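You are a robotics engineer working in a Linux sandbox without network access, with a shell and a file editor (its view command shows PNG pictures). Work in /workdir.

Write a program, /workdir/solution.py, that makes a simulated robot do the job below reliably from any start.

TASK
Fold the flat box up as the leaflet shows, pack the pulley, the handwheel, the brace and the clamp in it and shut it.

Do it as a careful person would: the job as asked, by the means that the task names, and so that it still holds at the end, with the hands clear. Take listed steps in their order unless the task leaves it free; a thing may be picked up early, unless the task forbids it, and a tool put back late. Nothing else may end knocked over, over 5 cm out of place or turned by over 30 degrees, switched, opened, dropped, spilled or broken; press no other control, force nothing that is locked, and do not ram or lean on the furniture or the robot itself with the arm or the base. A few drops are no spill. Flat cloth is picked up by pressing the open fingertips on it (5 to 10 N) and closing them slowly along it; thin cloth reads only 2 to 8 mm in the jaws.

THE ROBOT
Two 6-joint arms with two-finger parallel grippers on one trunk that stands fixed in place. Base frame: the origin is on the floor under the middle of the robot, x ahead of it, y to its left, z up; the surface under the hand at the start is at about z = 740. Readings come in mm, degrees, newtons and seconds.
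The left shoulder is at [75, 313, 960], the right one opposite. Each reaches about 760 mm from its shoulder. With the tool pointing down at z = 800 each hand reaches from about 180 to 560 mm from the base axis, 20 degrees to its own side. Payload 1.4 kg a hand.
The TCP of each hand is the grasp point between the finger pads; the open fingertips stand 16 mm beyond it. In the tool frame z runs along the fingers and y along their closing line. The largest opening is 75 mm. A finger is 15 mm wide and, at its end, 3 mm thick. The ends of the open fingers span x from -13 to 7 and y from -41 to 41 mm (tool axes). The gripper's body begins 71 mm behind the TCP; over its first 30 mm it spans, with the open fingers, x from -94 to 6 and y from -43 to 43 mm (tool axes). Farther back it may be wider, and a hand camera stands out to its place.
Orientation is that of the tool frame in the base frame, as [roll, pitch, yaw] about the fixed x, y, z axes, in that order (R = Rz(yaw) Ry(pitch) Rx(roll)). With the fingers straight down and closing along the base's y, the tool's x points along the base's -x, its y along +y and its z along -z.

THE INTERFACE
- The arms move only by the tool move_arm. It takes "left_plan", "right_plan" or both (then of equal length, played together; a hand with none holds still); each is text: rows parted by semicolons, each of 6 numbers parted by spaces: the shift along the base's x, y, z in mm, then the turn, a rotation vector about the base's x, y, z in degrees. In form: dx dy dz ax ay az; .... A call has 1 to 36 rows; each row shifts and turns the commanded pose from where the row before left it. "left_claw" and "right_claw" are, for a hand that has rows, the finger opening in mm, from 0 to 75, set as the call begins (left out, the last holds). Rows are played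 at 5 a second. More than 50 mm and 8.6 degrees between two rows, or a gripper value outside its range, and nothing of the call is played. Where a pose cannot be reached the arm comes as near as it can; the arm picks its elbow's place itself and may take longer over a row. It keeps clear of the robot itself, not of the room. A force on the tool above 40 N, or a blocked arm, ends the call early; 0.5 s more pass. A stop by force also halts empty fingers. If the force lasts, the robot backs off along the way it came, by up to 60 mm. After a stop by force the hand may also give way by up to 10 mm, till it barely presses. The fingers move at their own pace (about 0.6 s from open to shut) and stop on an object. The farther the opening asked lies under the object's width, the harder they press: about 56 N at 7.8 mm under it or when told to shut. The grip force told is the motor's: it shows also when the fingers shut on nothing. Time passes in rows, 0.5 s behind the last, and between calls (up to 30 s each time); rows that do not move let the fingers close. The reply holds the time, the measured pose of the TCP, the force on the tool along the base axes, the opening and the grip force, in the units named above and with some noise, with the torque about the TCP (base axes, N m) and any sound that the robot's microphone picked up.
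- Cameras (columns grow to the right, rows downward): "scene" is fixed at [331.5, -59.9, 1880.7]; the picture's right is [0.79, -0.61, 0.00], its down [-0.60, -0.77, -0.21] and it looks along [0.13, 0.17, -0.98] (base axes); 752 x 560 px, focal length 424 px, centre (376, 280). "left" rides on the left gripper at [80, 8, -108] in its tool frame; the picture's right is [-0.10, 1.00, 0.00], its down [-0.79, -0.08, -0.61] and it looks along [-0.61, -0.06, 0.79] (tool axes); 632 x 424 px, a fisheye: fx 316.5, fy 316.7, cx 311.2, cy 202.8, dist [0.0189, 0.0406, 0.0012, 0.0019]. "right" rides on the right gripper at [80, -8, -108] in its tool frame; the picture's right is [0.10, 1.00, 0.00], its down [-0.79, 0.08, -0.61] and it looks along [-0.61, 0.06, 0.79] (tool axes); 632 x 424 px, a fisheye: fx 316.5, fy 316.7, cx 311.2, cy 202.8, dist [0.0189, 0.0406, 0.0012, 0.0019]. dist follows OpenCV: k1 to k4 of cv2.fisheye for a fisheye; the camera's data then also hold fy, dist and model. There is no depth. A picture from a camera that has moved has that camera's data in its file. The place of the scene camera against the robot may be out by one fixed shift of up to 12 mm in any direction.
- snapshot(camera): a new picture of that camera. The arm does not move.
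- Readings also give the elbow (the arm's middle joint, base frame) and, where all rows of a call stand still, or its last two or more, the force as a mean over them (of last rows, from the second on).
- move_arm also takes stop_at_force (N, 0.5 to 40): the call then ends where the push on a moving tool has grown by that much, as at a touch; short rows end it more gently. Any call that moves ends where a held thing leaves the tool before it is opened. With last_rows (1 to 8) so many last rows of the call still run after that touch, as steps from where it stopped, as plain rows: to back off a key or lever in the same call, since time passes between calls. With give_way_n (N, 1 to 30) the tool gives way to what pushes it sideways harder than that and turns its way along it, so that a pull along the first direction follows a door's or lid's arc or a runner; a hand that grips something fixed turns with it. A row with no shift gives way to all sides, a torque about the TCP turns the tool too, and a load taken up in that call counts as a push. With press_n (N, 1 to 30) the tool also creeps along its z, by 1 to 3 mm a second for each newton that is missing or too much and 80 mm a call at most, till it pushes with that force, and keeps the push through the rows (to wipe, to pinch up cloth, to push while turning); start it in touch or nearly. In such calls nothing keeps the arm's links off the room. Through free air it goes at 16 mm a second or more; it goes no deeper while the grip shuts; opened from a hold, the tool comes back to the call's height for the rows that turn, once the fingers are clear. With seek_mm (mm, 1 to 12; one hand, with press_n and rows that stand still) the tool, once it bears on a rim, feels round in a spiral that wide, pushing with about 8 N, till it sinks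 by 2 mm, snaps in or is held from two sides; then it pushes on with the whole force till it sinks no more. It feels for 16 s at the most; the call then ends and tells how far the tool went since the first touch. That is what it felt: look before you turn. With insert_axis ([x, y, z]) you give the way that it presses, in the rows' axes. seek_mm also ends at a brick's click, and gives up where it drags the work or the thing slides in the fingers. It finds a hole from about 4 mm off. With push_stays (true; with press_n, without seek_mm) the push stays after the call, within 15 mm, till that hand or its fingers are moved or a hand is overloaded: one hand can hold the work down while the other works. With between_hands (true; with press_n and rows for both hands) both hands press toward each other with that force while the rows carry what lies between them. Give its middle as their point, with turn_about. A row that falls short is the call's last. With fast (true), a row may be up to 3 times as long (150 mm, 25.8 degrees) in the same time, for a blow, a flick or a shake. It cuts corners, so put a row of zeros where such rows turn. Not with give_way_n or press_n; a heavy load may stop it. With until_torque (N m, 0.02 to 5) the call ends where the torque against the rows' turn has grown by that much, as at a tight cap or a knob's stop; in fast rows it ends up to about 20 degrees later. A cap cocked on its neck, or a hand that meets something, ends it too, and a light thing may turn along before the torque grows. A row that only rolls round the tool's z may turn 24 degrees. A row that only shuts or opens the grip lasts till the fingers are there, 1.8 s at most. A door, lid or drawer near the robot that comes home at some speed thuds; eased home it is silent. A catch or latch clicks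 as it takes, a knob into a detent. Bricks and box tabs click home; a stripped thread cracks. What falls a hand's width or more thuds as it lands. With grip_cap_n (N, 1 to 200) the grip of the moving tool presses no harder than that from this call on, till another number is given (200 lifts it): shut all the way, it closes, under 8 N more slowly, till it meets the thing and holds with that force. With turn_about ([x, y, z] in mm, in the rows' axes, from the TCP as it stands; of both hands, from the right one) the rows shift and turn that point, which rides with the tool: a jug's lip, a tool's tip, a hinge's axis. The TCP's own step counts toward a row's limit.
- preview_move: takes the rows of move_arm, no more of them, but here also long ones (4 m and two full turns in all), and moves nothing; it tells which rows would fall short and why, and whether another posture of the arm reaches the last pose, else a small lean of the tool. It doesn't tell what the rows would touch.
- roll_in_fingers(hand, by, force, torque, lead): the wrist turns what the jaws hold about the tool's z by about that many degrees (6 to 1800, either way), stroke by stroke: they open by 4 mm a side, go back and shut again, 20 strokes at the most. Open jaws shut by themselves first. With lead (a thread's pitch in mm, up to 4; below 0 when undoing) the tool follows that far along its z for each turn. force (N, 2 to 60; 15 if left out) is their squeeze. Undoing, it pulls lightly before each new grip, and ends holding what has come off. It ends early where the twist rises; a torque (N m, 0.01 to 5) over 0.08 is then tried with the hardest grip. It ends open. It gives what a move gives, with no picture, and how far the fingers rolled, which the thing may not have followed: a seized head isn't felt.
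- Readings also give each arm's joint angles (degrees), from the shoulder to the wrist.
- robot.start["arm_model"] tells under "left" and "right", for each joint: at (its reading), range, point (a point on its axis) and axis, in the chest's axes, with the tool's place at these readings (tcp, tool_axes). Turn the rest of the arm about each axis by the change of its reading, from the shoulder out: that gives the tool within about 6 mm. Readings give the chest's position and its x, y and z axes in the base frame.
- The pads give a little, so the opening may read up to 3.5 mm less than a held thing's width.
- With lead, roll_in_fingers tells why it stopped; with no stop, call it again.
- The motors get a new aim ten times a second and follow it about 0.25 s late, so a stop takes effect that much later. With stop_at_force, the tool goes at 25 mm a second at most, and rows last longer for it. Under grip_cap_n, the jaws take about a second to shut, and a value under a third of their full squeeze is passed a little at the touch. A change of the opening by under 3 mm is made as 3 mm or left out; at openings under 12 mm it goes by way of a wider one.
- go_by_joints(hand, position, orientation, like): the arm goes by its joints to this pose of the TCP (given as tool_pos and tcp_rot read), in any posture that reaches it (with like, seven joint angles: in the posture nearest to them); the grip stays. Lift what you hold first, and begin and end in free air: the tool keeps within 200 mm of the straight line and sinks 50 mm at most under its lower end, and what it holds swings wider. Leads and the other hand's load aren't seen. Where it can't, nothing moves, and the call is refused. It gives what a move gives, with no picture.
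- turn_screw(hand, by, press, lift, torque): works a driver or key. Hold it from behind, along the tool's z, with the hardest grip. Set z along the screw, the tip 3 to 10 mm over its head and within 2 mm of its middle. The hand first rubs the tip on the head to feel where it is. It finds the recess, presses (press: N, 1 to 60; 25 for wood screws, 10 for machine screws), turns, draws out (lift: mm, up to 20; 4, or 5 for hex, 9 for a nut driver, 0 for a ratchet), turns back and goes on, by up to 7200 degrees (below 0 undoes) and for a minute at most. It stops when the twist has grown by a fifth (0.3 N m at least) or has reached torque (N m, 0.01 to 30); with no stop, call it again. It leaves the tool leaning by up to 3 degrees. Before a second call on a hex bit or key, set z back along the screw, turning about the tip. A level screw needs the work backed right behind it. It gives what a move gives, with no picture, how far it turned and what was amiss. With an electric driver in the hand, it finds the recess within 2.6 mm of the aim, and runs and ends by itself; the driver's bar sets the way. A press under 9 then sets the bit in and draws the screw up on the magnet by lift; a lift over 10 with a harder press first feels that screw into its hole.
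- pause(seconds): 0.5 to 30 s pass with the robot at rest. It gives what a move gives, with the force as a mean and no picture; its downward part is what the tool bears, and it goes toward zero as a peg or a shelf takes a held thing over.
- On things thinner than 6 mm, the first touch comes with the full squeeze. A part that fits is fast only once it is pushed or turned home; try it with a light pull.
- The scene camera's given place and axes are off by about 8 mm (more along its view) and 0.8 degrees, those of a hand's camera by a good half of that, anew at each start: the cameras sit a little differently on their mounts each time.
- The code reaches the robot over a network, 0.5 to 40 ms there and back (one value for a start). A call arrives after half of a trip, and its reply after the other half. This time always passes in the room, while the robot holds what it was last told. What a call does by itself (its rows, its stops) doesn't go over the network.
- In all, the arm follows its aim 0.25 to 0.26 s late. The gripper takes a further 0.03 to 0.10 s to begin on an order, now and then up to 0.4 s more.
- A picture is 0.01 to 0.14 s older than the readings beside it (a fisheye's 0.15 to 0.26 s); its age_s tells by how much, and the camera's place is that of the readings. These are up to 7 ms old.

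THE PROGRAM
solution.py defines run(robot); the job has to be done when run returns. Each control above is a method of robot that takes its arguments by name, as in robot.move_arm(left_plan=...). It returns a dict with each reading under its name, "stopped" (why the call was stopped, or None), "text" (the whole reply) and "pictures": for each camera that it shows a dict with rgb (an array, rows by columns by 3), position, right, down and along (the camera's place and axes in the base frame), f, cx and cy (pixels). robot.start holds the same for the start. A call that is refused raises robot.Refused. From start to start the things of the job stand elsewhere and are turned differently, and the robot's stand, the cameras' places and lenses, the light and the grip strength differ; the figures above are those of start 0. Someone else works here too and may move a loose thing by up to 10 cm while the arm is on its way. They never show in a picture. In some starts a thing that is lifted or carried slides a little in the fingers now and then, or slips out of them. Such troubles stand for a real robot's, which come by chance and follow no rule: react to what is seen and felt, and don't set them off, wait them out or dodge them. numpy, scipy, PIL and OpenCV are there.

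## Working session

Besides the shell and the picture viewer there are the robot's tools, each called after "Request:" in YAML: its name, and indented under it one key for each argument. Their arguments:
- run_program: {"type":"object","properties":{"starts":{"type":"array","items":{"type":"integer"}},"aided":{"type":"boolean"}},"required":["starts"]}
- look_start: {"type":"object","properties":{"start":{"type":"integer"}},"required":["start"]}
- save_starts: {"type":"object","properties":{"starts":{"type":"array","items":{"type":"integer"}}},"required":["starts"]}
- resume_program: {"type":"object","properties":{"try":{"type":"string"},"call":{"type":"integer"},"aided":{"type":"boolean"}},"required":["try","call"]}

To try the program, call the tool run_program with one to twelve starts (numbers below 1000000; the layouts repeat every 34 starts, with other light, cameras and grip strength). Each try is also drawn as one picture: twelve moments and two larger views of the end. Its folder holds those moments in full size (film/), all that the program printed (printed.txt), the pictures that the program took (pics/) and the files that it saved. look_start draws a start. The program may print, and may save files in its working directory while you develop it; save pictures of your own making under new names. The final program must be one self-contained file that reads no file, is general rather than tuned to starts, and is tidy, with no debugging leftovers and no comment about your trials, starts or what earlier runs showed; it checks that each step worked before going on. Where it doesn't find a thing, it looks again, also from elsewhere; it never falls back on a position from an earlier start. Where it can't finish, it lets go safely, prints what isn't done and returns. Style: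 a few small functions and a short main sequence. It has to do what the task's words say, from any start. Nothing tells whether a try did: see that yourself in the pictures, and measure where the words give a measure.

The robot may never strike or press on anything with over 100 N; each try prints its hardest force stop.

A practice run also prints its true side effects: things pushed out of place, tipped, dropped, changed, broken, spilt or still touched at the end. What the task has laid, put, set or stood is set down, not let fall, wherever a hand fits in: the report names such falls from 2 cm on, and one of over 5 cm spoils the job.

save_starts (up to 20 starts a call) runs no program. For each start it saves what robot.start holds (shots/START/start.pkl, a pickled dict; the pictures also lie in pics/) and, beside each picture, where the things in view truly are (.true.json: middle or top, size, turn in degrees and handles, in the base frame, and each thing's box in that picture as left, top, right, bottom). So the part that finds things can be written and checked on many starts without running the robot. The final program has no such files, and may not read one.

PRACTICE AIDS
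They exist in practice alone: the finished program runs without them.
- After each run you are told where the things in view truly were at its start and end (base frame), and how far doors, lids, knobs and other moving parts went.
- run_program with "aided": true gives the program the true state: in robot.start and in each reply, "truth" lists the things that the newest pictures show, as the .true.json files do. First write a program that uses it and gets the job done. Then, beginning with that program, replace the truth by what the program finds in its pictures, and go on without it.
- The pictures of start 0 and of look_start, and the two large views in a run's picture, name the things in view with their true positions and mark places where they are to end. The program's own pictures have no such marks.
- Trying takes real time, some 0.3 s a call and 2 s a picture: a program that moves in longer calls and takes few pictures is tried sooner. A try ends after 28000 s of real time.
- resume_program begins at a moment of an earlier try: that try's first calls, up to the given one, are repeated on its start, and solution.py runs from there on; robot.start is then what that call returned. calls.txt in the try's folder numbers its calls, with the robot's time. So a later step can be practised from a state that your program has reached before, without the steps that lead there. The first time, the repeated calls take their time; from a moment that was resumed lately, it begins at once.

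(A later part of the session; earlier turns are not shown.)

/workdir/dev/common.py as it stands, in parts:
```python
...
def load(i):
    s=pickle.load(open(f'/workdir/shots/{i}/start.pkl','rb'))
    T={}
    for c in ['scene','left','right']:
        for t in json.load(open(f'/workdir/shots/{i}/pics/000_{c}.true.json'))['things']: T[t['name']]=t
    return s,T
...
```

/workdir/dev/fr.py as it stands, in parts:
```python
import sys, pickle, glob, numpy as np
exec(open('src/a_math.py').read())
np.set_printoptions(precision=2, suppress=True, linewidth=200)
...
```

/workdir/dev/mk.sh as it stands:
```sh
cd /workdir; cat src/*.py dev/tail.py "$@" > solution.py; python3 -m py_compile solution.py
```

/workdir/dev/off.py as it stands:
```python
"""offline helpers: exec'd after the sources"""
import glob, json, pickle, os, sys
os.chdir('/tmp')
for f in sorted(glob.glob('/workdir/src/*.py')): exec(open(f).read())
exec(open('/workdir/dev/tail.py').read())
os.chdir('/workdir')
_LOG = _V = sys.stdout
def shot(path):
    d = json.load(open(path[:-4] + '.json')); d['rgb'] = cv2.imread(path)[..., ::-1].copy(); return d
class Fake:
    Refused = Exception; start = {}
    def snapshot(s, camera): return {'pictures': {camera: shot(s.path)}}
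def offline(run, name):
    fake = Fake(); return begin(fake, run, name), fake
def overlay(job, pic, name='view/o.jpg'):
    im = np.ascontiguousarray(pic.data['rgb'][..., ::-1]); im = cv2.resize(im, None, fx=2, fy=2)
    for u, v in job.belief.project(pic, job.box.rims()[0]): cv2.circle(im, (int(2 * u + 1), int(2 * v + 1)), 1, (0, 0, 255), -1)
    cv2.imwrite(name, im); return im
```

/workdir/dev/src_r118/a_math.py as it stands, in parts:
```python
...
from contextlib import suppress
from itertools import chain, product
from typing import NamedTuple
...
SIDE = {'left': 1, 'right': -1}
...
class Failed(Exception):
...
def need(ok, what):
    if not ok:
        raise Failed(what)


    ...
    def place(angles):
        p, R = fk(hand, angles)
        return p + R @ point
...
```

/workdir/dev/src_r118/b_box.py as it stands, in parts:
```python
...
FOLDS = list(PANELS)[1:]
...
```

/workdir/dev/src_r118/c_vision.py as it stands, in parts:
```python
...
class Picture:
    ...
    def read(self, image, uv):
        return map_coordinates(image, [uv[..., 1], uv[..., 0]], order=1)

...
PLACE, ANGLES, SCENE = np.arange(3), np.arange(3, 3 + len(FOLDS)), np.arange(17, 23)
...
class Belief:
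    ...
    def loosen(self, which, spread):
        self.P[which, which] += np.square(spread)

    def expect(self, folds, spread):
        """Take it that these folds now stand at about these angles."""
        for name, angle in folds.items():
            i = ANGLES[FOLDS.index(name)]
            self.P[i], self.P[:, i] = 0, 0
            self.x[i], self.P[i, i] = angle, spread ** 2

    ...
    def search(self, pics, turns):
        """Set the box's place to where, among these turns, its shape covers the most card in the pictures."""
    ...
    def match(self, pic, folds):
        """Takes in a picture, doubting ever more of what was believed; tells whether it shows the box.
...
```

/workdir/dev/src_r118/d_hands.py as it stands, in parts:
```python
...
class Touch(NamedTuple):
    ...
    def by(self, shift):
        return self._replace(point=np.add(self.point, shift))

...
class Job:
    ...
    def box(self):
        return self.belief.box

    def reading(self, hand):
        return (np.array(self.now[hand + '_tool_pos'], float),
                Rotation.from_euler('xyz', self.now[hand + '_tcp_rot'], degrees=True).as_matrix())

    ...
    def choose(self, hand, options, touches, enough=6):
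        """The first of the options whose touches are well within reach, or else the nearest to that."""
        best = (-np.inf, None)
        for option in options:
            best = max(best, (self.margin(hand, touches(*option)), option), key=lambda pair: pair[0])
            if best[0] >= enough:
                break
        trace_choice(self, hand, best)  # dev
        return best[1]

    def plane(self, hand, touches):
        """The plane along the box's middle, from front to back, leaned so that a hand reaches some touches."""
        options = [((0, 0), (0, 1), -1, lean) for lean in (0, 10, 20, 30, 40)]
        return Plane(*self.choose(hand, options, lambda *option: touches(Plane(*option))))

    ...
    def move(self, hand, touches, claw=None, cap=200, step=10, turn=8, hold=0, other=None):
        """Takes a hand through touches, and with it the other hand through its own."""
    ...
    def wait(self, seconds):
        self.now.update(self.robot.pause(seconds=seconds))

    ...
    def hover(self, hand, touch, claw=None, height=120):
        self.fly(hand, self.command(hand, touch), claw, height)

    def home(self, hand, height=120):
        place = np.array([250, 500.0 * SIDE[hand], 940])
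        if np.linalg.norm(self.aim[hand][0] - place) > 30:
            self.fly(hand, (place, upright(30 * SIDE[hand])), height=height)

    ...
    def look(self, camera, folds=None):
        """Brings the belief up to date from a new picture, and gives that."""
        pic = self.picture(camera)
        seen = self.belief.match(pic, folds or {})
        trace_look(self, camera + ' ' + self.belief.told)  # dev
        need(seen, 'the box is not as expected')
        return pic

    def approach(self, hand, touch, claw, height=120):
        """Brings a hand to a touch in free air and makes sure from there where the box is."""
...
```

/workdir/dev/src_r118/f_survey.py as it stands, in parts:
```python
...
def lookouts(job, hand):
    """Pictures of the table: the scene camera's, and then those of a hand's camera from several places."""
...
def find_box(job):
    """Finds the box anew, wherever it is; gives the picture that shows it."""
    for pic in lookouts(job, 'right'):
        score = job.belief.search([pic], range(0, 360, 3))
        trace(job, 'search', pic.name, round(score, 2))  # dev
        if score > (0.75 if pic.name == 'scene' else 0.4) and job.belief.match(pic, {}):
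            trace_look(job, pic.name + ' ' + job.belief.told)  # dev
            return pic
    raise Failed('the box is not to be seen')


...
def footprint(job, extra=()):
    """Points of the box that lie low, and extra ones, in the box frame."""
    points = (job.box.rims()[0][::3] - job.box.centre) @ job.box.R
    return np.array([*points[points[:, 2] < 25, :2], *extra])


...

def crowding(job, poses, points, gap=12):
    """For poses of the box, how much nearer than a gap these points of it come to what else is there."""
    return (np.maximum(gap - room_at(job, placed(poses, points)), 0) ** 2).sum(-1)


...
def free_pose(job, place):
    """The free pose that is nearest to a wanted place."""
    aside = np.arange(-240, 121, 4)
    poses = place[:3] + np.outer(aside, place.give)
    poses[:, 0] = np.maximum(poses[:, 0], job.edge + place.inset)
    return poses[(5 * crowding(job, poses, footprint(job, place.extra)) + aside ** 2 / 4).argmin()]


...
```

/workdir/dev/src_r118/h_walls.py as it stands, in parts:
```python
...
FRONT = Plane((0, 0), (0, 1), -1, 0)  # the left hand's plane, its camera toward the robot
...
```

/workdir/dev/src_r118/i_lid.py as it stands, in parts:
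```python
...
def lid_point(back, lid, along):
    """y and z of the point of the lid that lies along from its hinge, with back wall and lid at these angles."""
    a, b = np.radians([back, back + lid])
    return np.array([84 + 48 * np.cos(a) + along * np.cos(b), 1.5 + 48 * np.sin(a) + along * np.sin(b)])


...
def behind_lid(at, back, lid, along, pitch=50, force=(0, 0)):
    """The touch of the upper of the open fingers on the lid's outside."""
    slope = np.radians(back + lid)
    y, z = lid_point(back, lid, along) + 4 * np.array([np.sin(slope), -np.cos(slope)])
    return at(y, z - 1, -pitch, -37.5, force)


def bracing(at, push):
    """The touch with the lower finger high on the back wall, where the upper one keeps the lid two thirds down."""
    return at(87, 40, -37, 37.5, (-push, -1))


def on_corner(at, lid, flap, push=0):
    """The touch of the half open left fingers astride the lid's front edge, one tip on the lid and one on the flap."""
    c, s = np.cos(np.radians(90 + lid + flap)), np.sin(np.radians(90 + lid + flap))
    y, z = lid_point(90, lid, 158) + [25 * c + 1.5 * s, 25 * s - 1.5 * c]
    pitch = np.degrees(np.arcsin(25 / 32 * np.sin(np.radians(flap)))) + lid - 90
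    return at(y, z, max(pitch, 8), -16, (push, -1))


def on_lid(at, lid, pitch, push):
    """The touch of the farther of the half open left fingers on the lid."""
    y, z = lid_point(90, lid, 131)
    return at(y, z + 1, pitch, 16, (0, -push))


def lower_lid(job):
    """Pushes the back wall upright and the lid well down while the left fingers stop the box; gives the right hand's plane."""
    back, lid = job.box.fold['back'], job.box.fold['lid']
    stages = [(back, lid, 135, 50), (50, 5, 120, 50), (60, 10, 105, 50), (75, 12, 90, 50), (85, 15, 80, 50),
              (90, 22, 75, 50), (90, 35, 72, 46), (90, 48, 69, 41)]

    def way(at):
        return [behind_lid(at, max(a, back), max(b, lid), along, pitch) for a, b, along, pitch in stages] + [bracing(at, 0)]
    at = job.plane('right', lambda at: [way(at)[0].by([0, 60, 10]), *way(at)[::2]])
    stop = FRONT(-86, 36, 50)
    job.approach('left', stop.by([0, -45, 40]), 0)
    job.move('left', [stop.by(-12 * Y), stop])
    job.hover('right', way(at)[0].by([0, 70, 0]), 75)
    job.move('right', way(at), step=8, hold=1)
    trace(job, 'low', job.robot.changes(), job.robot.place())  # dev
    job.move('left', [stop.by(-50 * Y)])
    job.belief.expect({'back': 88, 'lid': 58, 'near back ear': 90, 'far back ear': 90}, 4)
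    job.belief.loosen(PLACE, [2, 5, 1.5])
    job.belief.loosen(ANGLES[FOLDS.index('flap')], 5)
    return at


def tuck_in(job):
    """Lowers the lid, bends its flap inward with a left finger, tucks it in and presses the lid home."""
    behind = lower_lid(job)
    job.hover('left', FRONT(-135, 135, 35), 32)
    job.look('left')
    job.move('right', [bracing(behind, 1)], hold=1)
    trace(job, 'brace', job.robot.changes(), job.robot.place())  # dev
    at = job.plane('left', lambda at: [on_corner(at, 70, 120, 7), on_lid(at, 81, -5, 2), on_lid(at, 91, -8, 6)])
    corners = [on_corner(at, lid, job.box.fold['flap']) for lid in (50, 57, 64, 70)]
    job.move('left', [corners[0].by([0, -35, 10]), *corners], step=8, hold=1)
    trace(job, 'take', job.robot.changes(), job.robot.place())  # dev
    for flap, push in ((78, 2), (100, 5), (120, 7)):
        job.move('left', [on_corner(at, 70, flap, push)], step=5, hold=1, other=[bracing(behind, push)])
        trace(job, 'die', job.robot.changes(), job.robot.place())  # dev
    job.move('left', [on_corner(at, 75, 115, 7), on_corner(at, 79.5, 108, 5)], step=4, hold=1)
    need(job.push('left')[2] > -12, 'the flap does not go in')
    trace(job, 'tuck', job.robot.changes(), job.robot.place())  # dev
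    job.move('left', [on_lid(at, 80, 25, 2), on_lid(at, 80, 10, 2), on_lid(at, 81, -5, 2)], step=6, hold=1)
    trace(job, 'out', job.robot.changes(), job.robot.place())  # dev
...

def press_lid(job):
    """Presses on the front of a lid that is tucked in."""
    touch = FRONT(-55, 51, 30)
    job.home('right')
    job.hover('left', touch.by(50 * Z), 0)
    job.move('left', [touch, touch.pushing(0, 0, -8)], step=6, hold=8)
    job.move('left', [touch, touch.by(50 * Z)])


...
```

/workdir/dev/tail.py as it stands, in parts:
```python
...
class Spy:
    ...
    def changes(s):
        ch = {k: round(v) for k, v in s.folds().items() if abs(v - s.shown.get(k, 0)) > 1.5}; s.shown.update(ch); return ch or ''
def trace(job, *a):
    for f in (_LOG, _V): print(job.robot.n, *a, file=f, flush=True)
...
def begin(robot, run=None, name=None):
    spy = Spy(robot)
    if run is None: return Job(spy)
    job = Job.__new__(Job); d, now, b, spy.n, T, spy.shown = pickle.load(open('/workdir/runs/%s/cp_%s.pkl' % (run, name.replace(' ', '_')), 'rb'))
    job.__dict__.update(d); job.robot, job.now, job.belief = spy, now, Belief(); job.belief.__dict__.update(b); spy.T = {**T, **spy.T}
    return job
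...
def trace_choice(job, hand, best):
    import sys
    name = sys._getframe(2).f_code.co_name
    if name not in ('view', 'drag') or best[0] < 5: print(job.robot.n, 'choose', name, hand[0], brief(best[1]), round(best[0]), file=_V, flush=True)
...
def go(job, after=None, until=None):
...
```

```bash
cd /workdir; awk '/== check packing/{f=1} f' runs/118_start222/moves.txt | cut -c1-230 | head -60; cat dev/c1.py; cat dev/dry.py
```

```text
524 == check packing t=1219 [ 365.2 -191.  -178.7] {'front': 89, 'rim': 89, 'inner': 90, 'back': 37, 'lid': 10, 'flap': 58, 'near side': 89, 'far side': 89, 'near wing': 90, 'far wing': 92, 'near front ear': 90, 'far front ear': 9
525 shut l [ 109 -697  187] F [1 0 1] w 74.9 g 0   
526 look_at_lid r [121 111 239] F [ 1  0 -1] w 75.0 g 0   
528 look right 1.00/0.5 [ 364.3 -196.9  180.8] err [-0.7 -5.9 -0.2] {'near wing': (97, 90)}
528 gape 133.3 46.6
528 choose plane r [[0, 0], [0, 1], -1, 30] 13
529 lower_lid l [   0 -132   74] F [-1  0 -1] w 0.0 g 41   
531 look left 0.95/0.5 [ 363.3 -195.4  180.9] err [-1.9 -4.4 -0.4] {'near wing': (97, 90)}
532 lower_lid l [  1 -86  35] F [-3  4 -3] w 0.0 g 41   
533 lower_lid r [ -1 312  93] F [ 0  0 -1] w 75.0 g 0   
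534 lower_lid r [-2 66 79] F [ 1 -3 -1] w 75.0 g 0   {'back': 90, 'lid': 41}
535 lower_lid r [-3 55 64] F [ 1 -1 -3] w 75.0 g 0   {'lid': 60}
535 low  [ 365. -189. -179.]
536 lower_lid l [  -1 -137   34] F [ 2 -1  1] w 0.0 g 41   
537 tuck_in l [   0 -136  132] F [-1  1  1] w 32.0 g 0   
539 look left 0.98/0.5 [ 361.4 -195.   180.4] err [-3.9 -6.  -0.8] {'near wing': (97, 90)}
540 tuck_in r [-3 54 64] F [ 2 -1  1] w 75.0 g 0   
540 brace  [ 363.8 -188.  -178.7]
540 choose plane l [[0, 0], [0, 1], -1, 30] 20
541 tuck_in l [  2 -73  91] F [ 2 -3 -1] w 32.0 g 0   {'lid': 73}
541 take  [ 364. -188. -179.]
542 tuck_in l [  3 -67  86] F [-1  2  0] w 32.1 g 1   {'lid': 76, 'flap': 73}
542 tuck_in r [ 0 54 61] F [ 2 -2 -2] w 75.0 g 0   {'lid': 76, 'flap': 73}
542 die  [ 364. -188. -179.]
543 tuck_in l [  2 -55  85] F [-1  5 -2] w 32.2 g 2   {'back': 86, 'lid': 78, 'flap': 97, 'near back ear': 89, 'far back ear': 89}
543 tuck_in r [ 1 55 61] F [ 1 -5  0] w 75.0 g 0   {'back': 86, 'lid': 78, 'flap': 97, 'near back ear': 89, 'far back ear': 89}
543 die  [ 365. -189.  180.]
544 tuck_in l [  1 -41  86] F [-2  9 -2] w 32.2 g 2   {'flap': 127}
544 tuck_in r [ 2 54 61] F [ 4 -7  1] w 75.0 g 0   {'flap': 127}
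544 die  [ 366. -188.  179.]
545 tuck_in l [  1 -50  66] F [ 2 -2  0] w 32.2 g 2   {'lid': 84}
545 tuck  [ 364. -186.  178.]
546 tuck_in l [  1 -64  69] F [ 1  0 -1] w 32.0 g 0   {'lid': 88, 'flap': 90}
546 out  [ 364. -179.  177.]
547 tuck_in l [  1 -66  52] F [ -1   0 -12] w 31.9 g 0   {'back': 89, 'lid': 94, 'flap': 86, 'near back ear': 91, 'far back ear': 91}
547 home  [ 364. -179.  177.]
549 tuck_in r [  2 107 130] F [-1  2  2] w 75.0 g 0   
550 tuck_in l [  0 -93 111] F [ 2 -4 -1] w 32.1 g 0   {'near back ear': 89, 'far back ear': 89}
551 shut l [ 108 -695  184] F [ 2  2 -1] w 32.1 g 0   {'far side': 90}
552 look_at_lid r [120 109 238] F [0 0 2] w 75.0 g 0   
554 look right 0.97/0.5 [ 360.9 -185.   177.2] err [-3.1 -6.   0.2] {'lid': (90, 95), 'flap': (88, 85)}
554 gape 2.6 182.39999999999998
555 press_lid r [101 314 185] F [-1  1  1] w 75.0 g 0   
556 press_lid l [  0 -54 101] F [-3  1  0] w 0.0 g 40   
557 press_lid l [ -1 -58  45] F [ 2 -1 -5] w 0.0 g 40   
558 press_lid l [  0 -55 100] F [ 1 -1  2] w 0.0 g 41   
559 shut l [ 144 -679  185] F [1 2 0] w 0.0 g 40   
560 look_at_lid r [107 156 240] F [ 1  0 -1] w 75.0 g 0   
562 look right 0.96/0.5 [ 360.8 -183.9  176.7] err [-3.2 -4.9 -0.3] {'lid': (90, 95), 'flap': (88, 85)}
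562 gape 2.0 182.4
562 == shut t=1326 [ 364. -179.  177.] {'front': 89, 'rim': 89, 'inner': 90, 'back': 88, 'lid': 95, 'flap': 85, 'near side': 90, 'far side': 90, 'near wing': 90, 'far wing': 91, 'near front ear': 90, 'far front ear': 90, 'near bac
562 ALL DONE
563 withdraw r [100 315 186] F [ 0 -1 -1] w 75.0 g 0   
"""idealised carrying on all layouts"""
import sys; args=sys.argv[1:]; sys.argv=sys.argv[:1]
exec(open('/workdir/dev/dry.py').read())
rng=np.random.default_rng(int(args[0]) if args else 0)
def tall(job):
    return footprint(job)
class Rec(Exception): pass
def hold_wall(job,hand,plane=None): job.plane_=plane; return wall_touches(*plane)[2]
def let_wall_go(*a): pass
carry0=carry
def carry(job,hand,goal):
    a=job.belief.x[PLACE].copy(); rec={}
    def move(h,touches,**k):
        rec['m']=job.margin(h,touches); t0=wall_touches(*job.plane_)[2]; P=[]
        for t in touches:
            R=t.R@t0.R.T; yaw=np.degrees(np.arctan2(R[1,0],R[0,0])); c=job.box(*(t.point-R@(t0.point+15*Z))); P.append([c[0],c[1],job.box.yaw+yaw])
        P=np.array(P); rec['r']=room_at(job,placed(P,footprint(job))).min(1)
    job.move=move; job.look=lambda *a:0; job.home=lambda *a:0
    carry0(job,hand,goal); job.belief.x[PLACE]+=rng.normal(0,[3,3,1])
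    log.append('%s%s m%d r%d/%d'%(hand[0],job.belief.x[PLACE].astype(int),rec['m'],rec['r'].min(),rec['r'][-1]))
for s in map(int,args[1:]) if args[1:] else range(34):
    job=dry('survey',s); log=[]; B=job.belief
    B.x[PLACE]=free_pose(job,INSIDE)+rng.normal(0,[6,8,2.5]); B.expect({'near side':81,'far side':81},1)
    try:
        bring(job,EARS); B.x[PLACE]+=[3,-18,0]; B.expect({'front':50,**{n:87 for n in FOLDS if 'ear ' in n+' ' and n.endswith('ear')}},1)
        bring(job,LEFT); B.locked = {name: 89.5 for name in FOLDS if re.search('front|rim|inner|side', name)}; B.expect(B.locked|{'back':42,'lid':13},1)
        bring(job,TURNED); B.expect({'near wing':90,'far wing':90},1); bring(job,LEFT)
    except Failed as e: log.append(str(e))
    print(s,' | '.join(log))
"""dry run: least leeway per step; python3 dev/dry.py 'layouts' 'step regex' [offsets]"""
exec(open('/workdir/dev/off.py').read())
import copy
trace = trace_look = trace_move = lambda *a: 0
chosen = []
def trace_choice(job, hand, best):
    name = sys._getframe(2).f_code.co_name
    if name != 'view': chosen.append((name, brief(best[1])))
need = lambda *a: 0
LAY = pickle.load(open('/workdir/dev/layouts.pkl', 'rb'))
class Dry(Job):
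    def note(self, hand, pose):
        f = sys._getframe(2)
        while f.f_code.co_name in ('move', 'fly', 'hover', 'home', 'approach', '<listcomp>'): f = f.f_back
        m = leeway(hand, *pose); k = (f.f_code.co_name, hand[0])
        if m < self.notes.get(k, (99,))[0]:
            q, mi = ik(hand, *pose); why = 'body' if mi > m + 1e-6 else 'far' if min((q - LOW).min(), (HIGH - q).min()) > mi + 1e-6 else 'q%d' % (np.minimum(q - LOW, HIGH - q).argmin() + 1)
            self.notes[k] = m, why, f.f_lineno
        self.aim[hand] = pose
    def move(self, hand, touches, claw=None, cap=200, step=10, turn=8, hold=0, other=None):
        for t in touches: self.note(hand, self.command(hand, t))
        for t in other or []: self.note(OTHER[hand], self.command(OTHER[hand], t))
        if claw is not None: self.now[hand + '_gripper_width'] = max(claw, 3)
        return True
    def fly(self, hand, pose, claw=None, height=120): self.note(hand, pose)
    def home(self, *a): pass
    def reading(self, hand): return self.aim[hand]
    def look(self, *a): pass
    def wait(self, s): pass
    def feel(self, *a): return 0
    def grip(self, hand): return 5
    def push(self, hand): return np.array([0, 0, -21.])
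def dry(state, layout):
    job = offline('105_start37', state)[0]; job.__class__ = Dry; job.belief.x[17:] = 0; job.notes = {}
    job.edge, job.parts, job.room = LAY[layout]; job.places = {}
    job.robot.changes = lambda: ''; chosen.clear()
    return job
NAMES = [title(*s[1:]) for s in STEPS]
def fold_side_once(job, name):
    global measure_fold
    measure_fold0 = measure_fold
    def measure_fold(job, name, *a): job.belief.expect({name: 82}, 1); measure_fold0(job, name, *a)
    fold_side(job, name); measure_fold = measure_fold0
def lay_only(job, part):
    for turn in (0, 40, 80): 
        take, lay, w = plan_grip(job, part, Sighting(1, part, job.parts[part], turn)); job.move('left', [take, take.by(55 * Z)]); set_down(job, lay)
def shut_once(job): look_at_lid(job); tuck_in(job); press_lid(job)
lookouts0 = lookouts
def show(job, limit): return ' '.join('%s/%s %d%s' % (*k, v[0], v[1]) for k, v in job.notes.items() if v[0] < limit)
def place_of(place, layout):
    i = [s[0] for s in STEPS].index(place); return free_pose(dry(NAMES[i - 1], layout), place)
def step_at(i, layout, pose, folds={}):
    place, step, *what = STEPS[i]
    job = dry(NAMES[i - 1], layout); job.belief.x[PLACE] = pose; job.belief.expect(folds, 1)
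    {'fold_side': fold_side_once, 'pack': lay_only, 'shut': shut_once}.get(step.__name__, step)(job, *what)
    return job
if __name__ == '__main__' and len(sys.argv) > 2:
    offs = eval(sys.argv[3]) if len(sys.argv) > 3 else [(0, 0, 0)]
    for layout in eval(sys.argv[1]):
        P = {p: place_of(p, layout) for p in {s[0] for s in STEPS} if p}
        print('layout', layout)
        for i, (place, step, *what) in enumerate(STEPS):
            if i < 3 or step is check_packing or not re.search(sys.argv[2], NAMES[i]): continue
            for off in offs:
                job = step_at(i, layout, P[place] + off)
                if show(job, 2): print('   ', NAMES[i], (P[place] + off).round().astype(int), show(job, 2))
                if STEPS[i - 1][0] != place and i > 4:
                    job = dry(NAMES[i - 1], layout); job.belief.x[PLACE] = P[STEPS[i - 1][0]] + off
                    carry(job, 'left' if job.box.fold['inner'] > 80 else 'right', P[place])
                    if show(job, 2) or chosen[0][1][0] < 1: print('    carry before', NAMES[i], (P[STEPS[i - 1][0]] + off).round().astype(int), P[place].round().astype(int), show(job, 2), chosen[0])
```

```bash
cd /workdir; grep -h " choose " runs/11[5-8]_start*/moves.txt | awk '{m=$NF; if (m<0) print $3, $4, m}' | sort | awk '{k=$1" "$2; n[k]++; if (!(k in lo) || $3<lo[k]) lo[k]=$3; v[k]=v[k]" "$3} END {for (k in n) print k, n[k], lo[k], v[k]}' | cut -c1-250; python3 dev/c1.py 0 18 9 1 8 22 10; grep -n -A14 "choose carry l" runs/118_start358/moves.txt | cut -c1-200 | head -60
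```

```text
carry l 2 -393  -264 -393
18 r[ 365 -325  180] m11 r6/36 | r[ 363 -189  179] m6 r8/8 | l[ 399 -245  139] m10 r6/38 | l[ 434 -216  112] m34 r8/9 | l[ 357 -193  179] m13 r7/8
9 r[ 369 -305  180] m7 r0/55 | r[ 362 -155  179] m11 r11/11 | l[ 443 -181  118] m14 r9/9 | l[ 356 -156  179] m15 r8/12
1 r[ 363 -268  180] m6 r5/41 | r[ 364 -147  181] m10 r7/7 | l[ 449 -181  117] m16 r10/10 | l[ 359 -139  181] m15 r8/17
8 r[ 361 -260  180] m8 r-5/35 | r[ 356 -138  180] m12 r7/7 | l[ 448 -183  117] m14 r8/8 | l[ 358 -143  181] m14 r10/17
22 r[ 369 -244  180] m12 r11/55 | r[ 353 -111  180] m7 r8/8 | l[459 -93 131] m15 r11/11 | l[ 356 -113  180] m17 r8/20
10 r[ 363 -233  178] m17 r3/47 | r[356 -90 180] m13 r12/12 | l[ 458 -110  129] m25 r9/13 | l[359 -87 179] m30 r8/12
349:317 choose carry l [11, [[25, -81], [0, -1], 1, -39]] 3
350-318 hold_wall l [ 25 -92  80] F [ 0  0 -1] w 55.6 g 0   
351-320 look left 1.00/0.5 [ 362.1 -194.2  180.3] err [-2.2 -5.  -0.6] 
352-321 hold_wall l [ 25 -83  18] F [-1  3 -1] w 55.6 g 0   
353-322 hold_wall l [ 24 -83  18] F [ 1 -3 -2] w 8.8 g 53   {'inner': 89}
354-323 carry l [-145  -41   30] F [-3  4 -1] w 8.8 g 53   
355-324 let_wall_go l [ 27 -82  24] F [ -7  -3 -10] w 8.8 g 53   
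356-325 let_wall_go l [ 27 -82  77] F [ 0 -1  1] w 39.5 g 0   {'rim': 90}
357-327 look left 0.54/3 [ 442.2 -212.   113.8] err [ -2.2 -13.1  -0.4] 
358-327 MISHAP fold wing far wing the box is not as expected  [ 444.4 -198.9  114.3]
359-328 withdraw l [ 56 -85 135] F [2 1 1] w 59.8 g 0   
360-329 withdraw l [ 733 -114  184] F [ 0 -1  1] w 59.8 g 0   {'back': 38}
361-330 search scene 1.09
362-330 look scene 0.58/None [ 441.8 -203.9  113.5] err [-2.2 -4.9 -0.5] {'back': (43, 38)}
363-330 choose hold_wall l [[25, -81], [0, -1], 1, -39] 7
```

```bash
cd /workdir; ls runs/118_start358 | head -50; ls runs/118_start358/pics | head -100 | tr '\n' ' '
```

```text
calls.txt
cp_calibrate_left.pkl
cp_failed.pkl
cp_fold_ear_far_back_ear.pkl
cp_fold_ear_far_front_ear.pkl
cp_fold_ear_near_back_ear.pkl
cp_fold_ear_near_front_ear.pkl
cp_fold_side_far_side.pkl
cp_fold_side_near_side.pkl
cp_pull_clear.pkl
cp_raise_front.pkl
cp_raise_lid.pkl
cp_roll_front.pkl
cp_survey.pkl
film
film.png
log.pkl
log.txt
map.png
moves.txt
pics
printed.txt
solution.py
000_left.json 000_left.png 000_right.json 000_right.png 000_scene.json 000_scene.png 003_scene.json 003_scene.png 006_right.json 006_right.png 010_right.json 010_right.png 014_right.json 014_right.png 016_scene.json 016_scene.png 017_scene.json 017_scene.png 021_right.json 021_right.png 030_right.json 030_right.png 034_right.json 034_right.png 042_right.json 042_right.png 049_right.json 049_right.png 059_scene.json 059_scene.png 063_right.json 063_right.png 067_right.json 067_right.png 075_right.json 075_right.png 080_left.json 080_left.png 083_left.json 083_left.png 087_left.json 087_left.png 090_left.json 090_left.png 095_right.json 095_right.png 133_right.json 133_right.png 136_right.json 136_right.png 143_right.json 143_right.png 148_left.json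 148_left.png 152_right.json 152_right.png 188_right.json 188_right.png 191_right.json 191_right.png 199_right.json 199_right.png 203_left.json 203_left.png 208_right.json 208_right.png 222_left.json 222_left.png 226_right.json 226_right.png 240_left.json 240_left.png 244_right.json 244_right.png 257_left.json 257_left.png 262_right.json 262_right.png 274_right.json 274_right.png 279_left.json 279_left.png 292_left.json 292_left.png 297_right.json 297_right.png 304_right.json 304_right.png 307_right.json 307_right.png 312_left.json 312_left.png 342_left.json 342_left.png 345_left.json 345_left.png 350_right.json 350_right.png 364_right.json 364_right.png 
```

```bash
cd /workdir; cat > dev/pe.py <<'E'
import glob,pickle,re,sys,numpy as np
np.set_printoptions(precision=1,suppress=True,linewidth=200)
out={}
for d in sorted(glob.glob('runs/11[5-9]_start*')+glob.glob('runs/1[2-9]?_start*')):
    try: P=pickle.load(open(d+'/cp_fold_flap.pkl','rb'))[0]['places']
    except Exception: continue
    L=open(d+'/moves.txt').read().split('\n')
    for i,l in enumerate(L):
        m=re.match(r'\d+ choose carry (.) \[(\d+),',l)
        if m and m[2]=='11':
            j=next((j for j in range(i,min(i+14,len(L))) if 'let_wall_go' in L[j-1] and ' look ' in L[j]),None)
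            if j is None: continue
            x=np.array(re.search(r'\[([^\]]*)\]',L[j])[1].split(),float)
            k,g=min(P.items(),key=lambda kv:np.abs(kv[1][:2]-x[:2]).sum()+3*abs((kv[1][2]-x[2]+180)%360-180))
            e=x-g; e[2]=(e[2]+180)%360-180
            out.setdefault((m[1],k[:3]),[]).append(e)
for k,v in out.items():
    v=np.array(v); print(k,len(v),'mean',v.mean(0),'sd',v.std(0),'min',v.min(0),'max',v.max(0))
E
python3 dev/pe.py
sed -i 's/return poses\[(5 \* crowding(job, poses, footprint(job, place.extra)) + aside/return poses[(5 * crowding(job, poses, footprint(job, place.extra), 22) + aside/' src/f_survey.py; grep -n "crowding(job, poses, footprint" src/f_survey.py; head -20 dev/off.py; python3 dev/c1.py 0 18 9 1 8 22 10;  python3 dev/dry.py '[18,9,1,8,22,10]' '.' '[(0,0,0)]'
```

```text
('r', (365, -220, 180)) 11 mean [ 1.5 -0.3  0.1] sd [0.4 1.  0.3] min [ 0.4 -1.8 -0.3] max [2.1 1.4 0.5]
('r', (360, -80, 180)) 11 mean [-0.3  0.1 -0.1] sd [1.4 1.  0.3] min [-2.3 -1.7 -0.5] max [2.  1.7 0.3]
('l', (458, -80, 131)) 11 mean [-0.7  0.9 -0.3] sd [1.1 1.3 0.3] min [-2.  -0.9 -0.6] max [1.2 3.  0.3]
('l', (360, -80, 180)) 13 mean [-0.6  0.7 -0.5] sd [2.2 1.3 0.4] min [-3.9 -2.6 -1.2] max [4.6 2.5 0.3]
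111:    return poses[(5 * crowding(job, poses, footprint(job, place.extra), 22) + aside ** 2 / 4).argmin()]
"""offline helpers: exec'd after the sources"""
import glob, json, pickle, os, sys
os.chdir('/tmp')
for f in sorted(glob.glob('/workdir/src/*.py')): exec(open(f).read())
exec(open('/workdir/dev/tail.py').read())
os.chdir('/workdir')
_LOG = _V = sys.stdout
def shot(path):
    d = json.load(open(path[:-4] + '.json')); d['rgb'] = cv2.imread(path)[..., ::-1].copy(); return d
class Fake:
    Refused = Exception; start = {}
    def snapshot(s, camera): return {'pictures': {camera: shot(s.path)}}
def offline(run, name):
    fake = Fake(); return begin(fake, run, name), fake
def overlay(job, pic, name='view/o.jpg'):
    im = np.ascontiguousarray(pic.data['rgb'][..., ::-1]); im = cv2.resize(im, None, fx=2, fy=2)
    for u, v in job.belief.project(pic, job.box.rims()[0]): cv2.circle(im, (int(2 * u + 1), int(2 * v + 1)), 1, (0, 0, 255), -1)
    cv2.imwrite(name, im); return im
18 r[ 365 -337  180] m8 r18/48 | r[ 363 -201  179] m11 r15/15 | l[ 398 -239  139] m10 r18/32 | l[ 433 -224  111] m27 r10/16 | l[ 387 -236  152] m28 r9/53 | l[ 361 -200  179] m21 r20/20
9 r[ 367 -311  179] m5 r23/58 | r[ 357 -165  180] m11 r18/18 | l[ 441 -192  116] m13 r8/21 | l[ 361 -163  180] m16 r8/20
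1 r[ 369 -279  181] m4 r20/48 | r[ 364 -153  180] m7 r17/17 | l[ 443 -187  118] m20 r19/19 | l[ 365 -152  180] m16 r14/29
8 r[ 361 -270  180] m5 r21/46 | r[ 362 -155  179] m10 r17/17 | l[ 443 -195  118] m19 r19/19 | l[ 358 -151  179] m16 r20/27
22 r[ 358 -259  180] m8 r15/67 | r[ 363 -125  181] m12 r20/20 | l[ 451 -105  128] m14 r11/21 | l[ 360 -117  180] m17 r12/32
10 r[ 361 -242  180] m13 r26/59 | r[ 363 -102  181] m7 r20/20 | l[ 452 -115  125] m26 r9/22 | l[357 -99 181] m29 r9/20
layout 18
    fold wing near wing [ 441 -224  112] bend/r 0body
layout 9
layout 1
layout 8
layout 22
layout 10
```

```bash
cd /workdir; python3 - <<'E'
import re
def sub(path, a, b):
    s=open(path).read(); assert s.count(a)==1, (path, a, s.count(a)); open(path,'w').write(s.replace(a,b))
sub('src/f_survey.py','footprint(job, place.extra), 22)','footprint(job, place.extra))')
sub('src/f_survey.py','def crowding(job, poses, points, gap=12):','def crowding(job, poses, points, gap=22):')
sub('src/f_survey.py','''    """Finds the box anew, wherever it is; gives the picture that shows it."""
    for pic in lookouts(job, 'right'):
        score = job.belief.search([pic], range(0, 360, 3))
''','''    """Finds the box anew, wherever it is; gives the picture that shows it."""
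    spread = 75 if job.belief.locked else 180  # with its walls up, it looks much the same turned half round
    turns = job.box.yaw + np.arange(-spread, spread, 3)
    for pic in lookouts(job, 'right'):
        score = job.belief.search([pic], turns)
''')
sub('src/d_hands.py','''        trace_choice(self, hand, best)  # dev
''','''        trace_choice(self, hand, best)  # dev
        need(best[0] > -25, f'the {hand} hand does not reach there')
''')
sub('src/i_lid.py','''def bracing(at, push):
    """The touch with the lower finger high on the back wall, where the upper one keeps the lid two thirds down."""
    return at(87, 40, -37, 37.5, (-push, -1))
''','''def bracing(at, width, push, back=90):
    """The touch with the lower finger high on the back wall; wide open, the upper one keeps the lid two thirds down."""
    c, s = np.cos(np.radians(back)), np.sin(np.radians(back))
    return at(84 + 38.5 * c + 3 * s, 1.5 + 38.5 * s - 3 * c, -37 - (90 - back) / 2.5, width / 2, (-push, -1))
''')
sub('src/i_lid.py','''def on_lid(at, lid, pitch, push):
    """The touch of the farther of the half open left fingers on the lid."""
    y, z = lid_point(90, lid, 131)
    return at(y, z + 1, pitch, 16, (0, -push))
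''','''def on_lid(at, lid, pitch, push, width=46):
    """The touch of the farther of the left fingers on the lid."""
    y, z = lid_point(90, lid, 131)
    return at(y, z + 1, pitch, width / 2, (0, -push))
''')
s=open('src/i_lid.py').read()
a=s.index('def lower_lid'); b=s.index('def press_lid')
s=s[:a]+'''def lower_lid(job):
    """Pushes the back wall upright and the lid well down while the left fingers stop the box.

    Gives the right hand's touch on the back wall for any push.
    """
    back, lid = job.box.fold['back'], job.box.fold['lid']
    stages = [(back, lid, 135, 50), (50, 5, 120, 50), (60, 10, 105, 50), (75, 12, 90, 50), (85, 15, 80, 50),
              (90, 22, 75, 50), (90, 35, 72, 46), (90, 48, 69, 41)]
    width = 75 if lid < 40 else 0  # a lid that is creased already is left alone, or its wings catch on the ears

    def way(at):
        if not width:
            return [bracing(at, 0, 0, angle) for angle in np.linspace(back, 90, 9)]
        return [behind_lid(at, max(a, back), max(b, lid), along, pitch) for a, b, along, pitch in stages] + [bracing(at, 75, 0)]
    at = job.plane('right', lambda at: [way(at)[0].by([0, 60, 10]), *way(at)[::2]])
    stop = FRONT(-86, 36, 50)
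    job.approach('left', stop.by([0, -45, 40]), 0)
    job.move('left', [stop.by(-12 * Y), stop])
    job.hover('right', way(at)[0].by([0, 70, 10]), width)
    job.move('right', way(at), step=8, hold=1)
    trace(job, 'low', job.robot.changes(), job.robot.place())  # dev
    job.move('left', [stop.by(-50 * Y)])
    job.belief.expect({'back': 88, 'lid': 58 if width else lid, 'near back ear': 90, 'far back ear': 90}, 4)
    job.belief.loosen(PLACE, [2, 5, 1.5])
    job.belief.loosen(ANGLES[FOLDS.index('flap')], 5)
    return partial(bracing, at, width)


def tuck_in(job):
    """Lowers the lid, bends its flap inward with a left finger, tucks it in and presses the lid home."""
    brace = lower_lid(job)
    job.hover('left', FRONT(-135, 135, 35), 32)
    job.look('left')
    job.move('right', [brace(1)], hold=1)
    trace(job, 'brace', job.robot.changes(), job.robot.place())  # dev
    at = job.plane('left', lambda at: [on_corner(at, 70, 120, 7), on_lid(at, 81, -5, 2), on_lid(at, 91, -8, 6)])
    corners = [on_corner(at, lid, job.box.fold['flap']) for lid in np.linspace(job.box.fold['lid'] - 9, 70, 4)]
    job.move('left', [corners[0].by([0, -35, 10]), *corners], step=8, hold=1)
    trace(job, 'take', job.robot.changes(), job.robot.place())  # dev
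    for flap, push in ((78, 2), (100, 5), (120, 7)):
        job.move('left', [on_corner(at, 70, flap, push)], step=5, hold=1, other=[brace(push)])
        trace(job, 'die', job.robot.changes(), job.robot.place())  # dev
    job.move('left', [on_corner(at, 75, 115, 7), on_corner(at, 79.5, 108, 5)], step=4, hold=1, other=[brace(6), brace(3)])
    need(job.push('left')[2] > -12, 'the flap does not go in')
    trace(job, 'tuck', job.robot.changes(), job.robot.place())  # dev
    job.move('left', [on_lid(at, 80, 25, 2, 38), on_lid(at, 80.5, 12, 2, 38)], 38, step=6, other=[brace(1)])
    trace(job, 'out', job.robot.changes(), job.robot.place())  # dev
    job.move('left', [on_lid(at, 81, -5, 2)], 46, step=6, hold=1)
    trace(job, 'out', job.robot.changes(), job.robot.place())  # dev
    job.move('left', [on_lid(at, 91, -8, 6)], step=4, hold=1)
    trace(job, 'home', job.robot.changes(), job.robot.place())  # dev
    job.wait(10)
    job.move('right', [brace(0).by(shift) for shift in ([0, 8, 5], [0, 50, 70])], step=12)
    job.move('left', [on_lid(at, 88, -8, 0), on_lid(at, 88, 0, 0).by([0, -30, 60])], step=8)
    job.belief.expect({'back': 88, 'lid': 92, 'flap': 88, 'near wing': 90, 'far wing': 90}, 3)


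'''+s[b:]
open('src/i_lid.py','w').write(s)
sub('src/a_math.py','from itertools import','from functools import partial\nfrom itertools import')
E
python3 dev/c1.py 0 18 9 1 8 22 10
cat > dev/e119.py <<'E'
def run(robot):
    job = begin(robot, '118_start324', 'check packing')
    go(job, 'check packing')
E
sh dev/mk.sh dev/e119.py; sed -n 545,548p runs/118_start324/calls.txt | cut -c1-150
```

```text
18 r[ 365 -337  180] m8 r18/48 | r[ 363 -201  179] m11 r15/15 | l[ 421 -262  139] m8 r18/44 | l[ 433 -224  111] m27 r16/16 | l[ 402 -259  152] m28 r16/68 | l[ 361 -200  179] m5 r20/20
9 r[ 367 -311  179] m5 r23/58 | r[ 357 -165  180] m11 r18/18 | l[ 441 -192  116] m13 r20/21 | l[ 361 -163  180] m16 r20/20
1 r[ 369 -279  181] m4 r20/48 | r[ 364 -153  180] m7 r17/17 | l[ 443 -187  118] m20 r19/19 | l[ 365 -152  180] m16 r14/29
8 r[ 361 -270  180] m5 r21/46 | r[ 362 -155  179] m10 r17/17 | l[ 443 -195  118] m19 r19/19 | l[ 358 -151  179] m16 r20/27
22 r[ 358 -259  180] m8 r15/67 | r[ 363 -125  181] m12 r20/20 | l[ 451 -105  128] m14 r19/21 | l[ 360 -117  180] m17 r19/32
10 r[ 361 -242  180] m13 r26/59 | r[ 363 -102  181] m7 r20/20 | l[ 452 -115  125] m26 r19/22 | l[357 -99 181] m29 r19/20
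545 1272.1 s pause
546 1272.2 s snapshot
547 1277.8 s move_arm
548 1280.6 s move_arm
```

```bash
cd /workdir; python3 - <<'E'
def sub(path, a, b):
    s=open(path).read(); assert s.count(a)==1, (path, a, s.count(a)); open(path,'w').write(s.replace(a,b))
sub('src/i_lid.py','''70, 4)]
    job.move('left', [corners[0]''','''70, 4)]
    job.belief.expect({'back': 48, 'lid': 48, 'flap': 68}, 12)  # the best guess if it gets away
    job.move('left', [corners[0]''')
E
sh dev/mk.sh dev/e119.py
```

```text
(no output)
```

Request:
resume_program:
  try: "118_start324"
  call: 546
  aided: true

```text
start 324: the program ran to its end; ended at 1383 s after 40 calls; force stops 0; side effects: none; picture: runs/119_start324/film.png
truly, at the start (base frame, mm): flat box middle [517.0, -354.0, 741.0], turned -161.0 degrees; pulley middle [380.0, 63.0, 753.0], turned -113.0 degrees; flat box inside top [517.0, -355.0, 743.0], turned -161.0 degrees; handwheel middle [350.0, -8.0, 753.0], turned -103.0 degrees; brace middle [452.0, 33.0, 753.0], turned -121.0 degrees; clamp middle [422.0, -39.0, 753.0], turned -88.0 degrees; flat box right front ear middle [366.0, -290.0, 741.0], turned to -0.0 degrees (shut 90.0, open 0.0); flat box inner wall middle [462.0, -201.0, 741.0], turned to -0.0 degrees (shut 90.0, open 0.0); flat box wall top middle [471.0, -226.0, 741.0], turned to -0.0 degrees (shut 90.0, open 0.0); flat box front wall middle [480.0, -252.0, 741.0], turned to -0.0 degrees (shut 90.0, open 0.0); order tray middle [401.0, 12.0, 745.0], turned -113.0 degrees; flat box right side middle [403.0, -394.0, 741.0], turned to 0.0 degrees (shut 90.0, open 0.0); fan carrier middle [636.0, 439.0, 764.0], turned 0.0 degrees; flat box left front ear middle [594.0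, -210.0, 741.0], turned to -0.0 degrees (shut 90.0, open 0.0)
truly, at the end (base frame, mm): flat box middle [364.0, -187.0, 741.0], turned 178.0 degrees; flat box inside top [364.0, -189.0, 743.0], turned 178.0 degrees; brace middle [321.0, -170.0, 752.0], turned 176.0 degrees; clamp middle [405.0, -165.0, 752.0], turned -90.0 degrees; flat box right back ear middle [292.0, -266.0, 766.0], turned to 89.5 degrees (shut 90.0, open 0.0); flat box back wall middle [362.0, -271.0, 766.0], turned to 89.1 degrees (shut 90.0, open 0.0); flat box right lid wing middle [272.0, -188.0, 768.0], turned to 89.6 degrees (shut 90.0, open 0.0); flat box right side middle [268.0, -184.0, 766.0], turned to 89.5 degrees (shut 90.0, open 0.0); flat box lid middle [364.0, -193.0, 786.0], turned to 93.3 degrees (shut 90.0, open 0.0); flat box left side middle [461.0, -190.0, 766.0], turned to 89.5 degrees (shut 90.0, open 0.0); fan carrier middle [636.0, 439.0, 764.0], turned 0.0 degrees; flat box wall top middle [367.0, -106.0, 790.0], turned to 89.9 degrees (shut 90.0, open 0.0); flat box lid flap middle [366.0, -114.0, 763.0], turned to 86.8 degrees (shut 90.0, open 0.0); flat box inner wall middle [367.0, -110.0, 766.0], turned to 89.3 degrees (shut 90.0, open 0.0); flat box front wall middle [367.0, -103.0, 766.0], turned to 89.4 degrees (shut 90.0, open 0.0); folded teal t-shirt middle [461.0, -841.0, 771.0], turned -89.0 degrees
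truly, parts that move: flat box right front ear turns from 90 (shut) to 0 (open) degrees: -0 at the start, -12.2 to 145.4 on the way, 89.6 at the end; flat box inner wall turns from 90 (shut) to 0 (open) degrees: -0 at the start, -0 to 108.9 on the way, 89.3 at the end; flat box wall top turns from 90 (shut) to 0 (open) degrees: -0 at the start, -0.2 to 97.3 on the way, 89.9 at the end; flat box front wall turns from 90 (shut) to 0 (open) degrees: -0 at the start, -0.3 to 90.7 on the way, 89.4 at the end; flat box right side turns from 90 (shut) to 0 (open) degrees: 0 at the start, 0 to 140.4 on the way, 89.5 at the end; flat box left front ear turns from 90 (shut) to 0 (open) degrees: -0 at the start, -3.7 to 145.5 on the way, 89.6 at the end; flat box right back ear turns from 90 (shut) to 0 (open) degrees: 0 at the start, -12.1 to 152.9 on the way, 89.5 at the end; flat box right lid wing turns from 90 (shut) to 0 (open) degrees: 0 at the start, 0 to 150.9 on the way, 89.6 at the end
```

```bash
cd /workdir; cut -c1-200 runs/119_start324/moves.txt | head -60; cat > dev/e120.py <<'E'
def run(robot):
    job = begin(robot, '118_start324', 'check packing')
    job.now.update(robot.pause(seconds=0.5)); job.aim = {h: job.reading(h) for h in SIDE}; job.robot.n = 574
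    job.belief.expect({'back': 48, 'lid': 48, 'flap': 68, 'near back ear': 90, 'far back ear': 90}, 12)
    find_box(job)
    go(job, 'check packing')
E
sh dev/mk.sh dev/e120.py
```

```text
547 shut l [ 117 -696  184] F [ 1  2 -1] w 74.9 g 0   
548 look_at_lid r [121 110 239] F [ 1  0 -2] w 74.6 g 0   
550 look right 0.99/0.5 [ 360.8 -199.   180. ] err [-3.2 -7.  -0. ] {'near wing': (94, 90)}
550 gape 133.3 46.8
550 choose plane r [[0, 0], [0, 1], -1, 30] 14
551 lower_lid l [   0 -131   75] F [-2  0 -2] w 0.0 g 36   
553 look left 0.94/0.5 [ 359.5 -197.2  180.1] err [-4.2 -5.2 -0.4] {'near wing': (94, 90)}
554 lower_lid l [ -1 -86  36] F [ 0  1 -2] w 0.0 g 36   
555 lower_lid r [  2 312 105] F [-1  3  0] w 74.6 g 0   
556 lower_lid r [-2 62 75] F [ 1 -2 -2] w 74.6 g 0   {'back': 90, 'lid': 48}
557 lower_lid r [-2 56 64] F [ 2 -2  0] w 74.6 g 1   {'lid': 61}
557 low  [ 364. -191. -179.]
558 lower_lid l [  -1 -136   34] F [ 2 -2  2] w 0.0 g 36   
559 tuck_in l [  -1 -135  134] F [0 1 0] w 32.0 g 0   
561 look left 0.99/0.5 [ 358.1 -197.   179.8] err [-6.2 -6.  -0.8] {'near wing': (94, 90)}
562 tuck_in r [-2 55 64] F [ 1 -1 -1] w 74.6 g 0   
562 brace  [ 362.8 -190.  -179.3]
562 choose plane l [[0, 0], [0, 1], -1, 30] 27
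563 tuck_in l [  0 -72  91] F [-2  3  0] w 32.0 g 0   {'lid': 73}
563 take  [ 363. -190. -180.]
564 tuck_in l [  1 -67  86] F [ 0 -1 -1] w 32.0 g 1   {'lid': 75, 'flap': 73}
564 tuck_in r [ 1 55 62] F [ 3 -3  1] w 74.6 g 1   {'lid': 75, 'flap': 73}
564 die  [ 363. -191. -180.]
565 tuck_in l [  1 -54  87] F [-2  6 -2] w 32.2 g 2   {'back': 86, 'lid': 78, 'flap': 97, 'near back ear': 89, 'far back ear': 89}
565 tuck_in r [ 2 56 61] F [-1 -4 -2] w 74.9 g 1   {'back': 86, 'lid': 78, 'flap': 97, 'near back ear': 89, 'far back ear': 89}
565 die  [ 364. -191.  180.]
566 tuck_in l [ -1 -39  89] F [-2  7 -1] w 32.5 g 2   {'lid': 76, 'flap': 129}
566 tuck_in r [ 3 55 61] F [ 1 -6 -1] w 74.9 g 2   {'lid': 76, 'flap': 129}
566 die  [ 365. -190.  179.]
567 tuck_in l [ -2 -45  72] F [ 1  0 -1] w 32.5 g 2   {'lid': 80, 'flap': 131}
567 tuck_in r [ 3 54 61] F [-1 -1  0] w 74.6 g 1   {'lid': 80, 'flap': 131}
567 tuck  [ 364. -188.  178.]
568 tuck_in l [ -1 -63  66] F [-3  2 -1] w 38.0 g 0   {'back': 89, 'lid': 84, 'flap': 94}
568 tuck_in r [ 3 55 61] F [0 0 1] w 74.6 g 0   {'back': 89, 'lid': 84, 'flap': 94}
568 out  [ 364. -187.  178.]
569 tuck_in l [ -1 -65  71] F [-4  7 -1] w 46.0 g 0   {'lid': 86, 'flap': 92}
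569 out  [ 364. -187.  178.]
570 tuck_in l [ -2 -69  53] F [  1  -4 -12] w 45.8 g 0   {'lid': 93, 'flap': 87}
570 home  [ 364. -187.  178.]
572 tuck_in r [  2 107 129] F [-2  3  0] w 74.6 g 0   
573 tuck_in l [  -1 -101  113] F [ 3 -7  0] w 46.0 g 0   
574 shut l [ 110 -698  184] F [1 1 0] w 46.0 g 0   
575 look_at_lid r [121 108 239] F [1 1 1] w 74.6 g 0   
577 look right 0.97/0.5 [ 359.2 -193.   178.1] err [-5.2 -6.  -0.2] {'lid': (88, 93)}
577 gape 2.6 182.4
578 press_lid r [109 304 183] F [-2  2  1] w 74.6 g 0   
579 press_lid l [ -2 -55 101] F [ 1  0 -1] w 0.0 g 40   
580 press_lid l [ -1 -58  45] F [-1  1 -6] w 0.0 g 40   
581 press_lid l [ -1 -56  97] F [1 0 3] w 0.0 g 40   
582 shut l [ 133 -691  184] F [-2 -2  2] w 0.0 g 40   
583 look_at_lid r [120 110 239] F [3 0 0] w 74.6 g 0   
585 look right 1.00/0.5 [ 358.7 -192.6  177.9] err [-5.6 -5.6 -0.4] {'lid': (89, 93)}
585 gape 2.4 182.39999999999998
585 == shut t=1379 [ 364.4 -187.   178.3] {'front': 89, 'rim': 90, 'inner': 89, 'back': 89, 'lid': 93, 'flap': 87, 'near side': 90, 'far side': 90, 'near wing': 90, 'far wing': 91, 'near front ear': 9
585 ALL DONE
586 withdraw r [109 306 184] F [ 0  0 -1] w 74.6 g 0   
```

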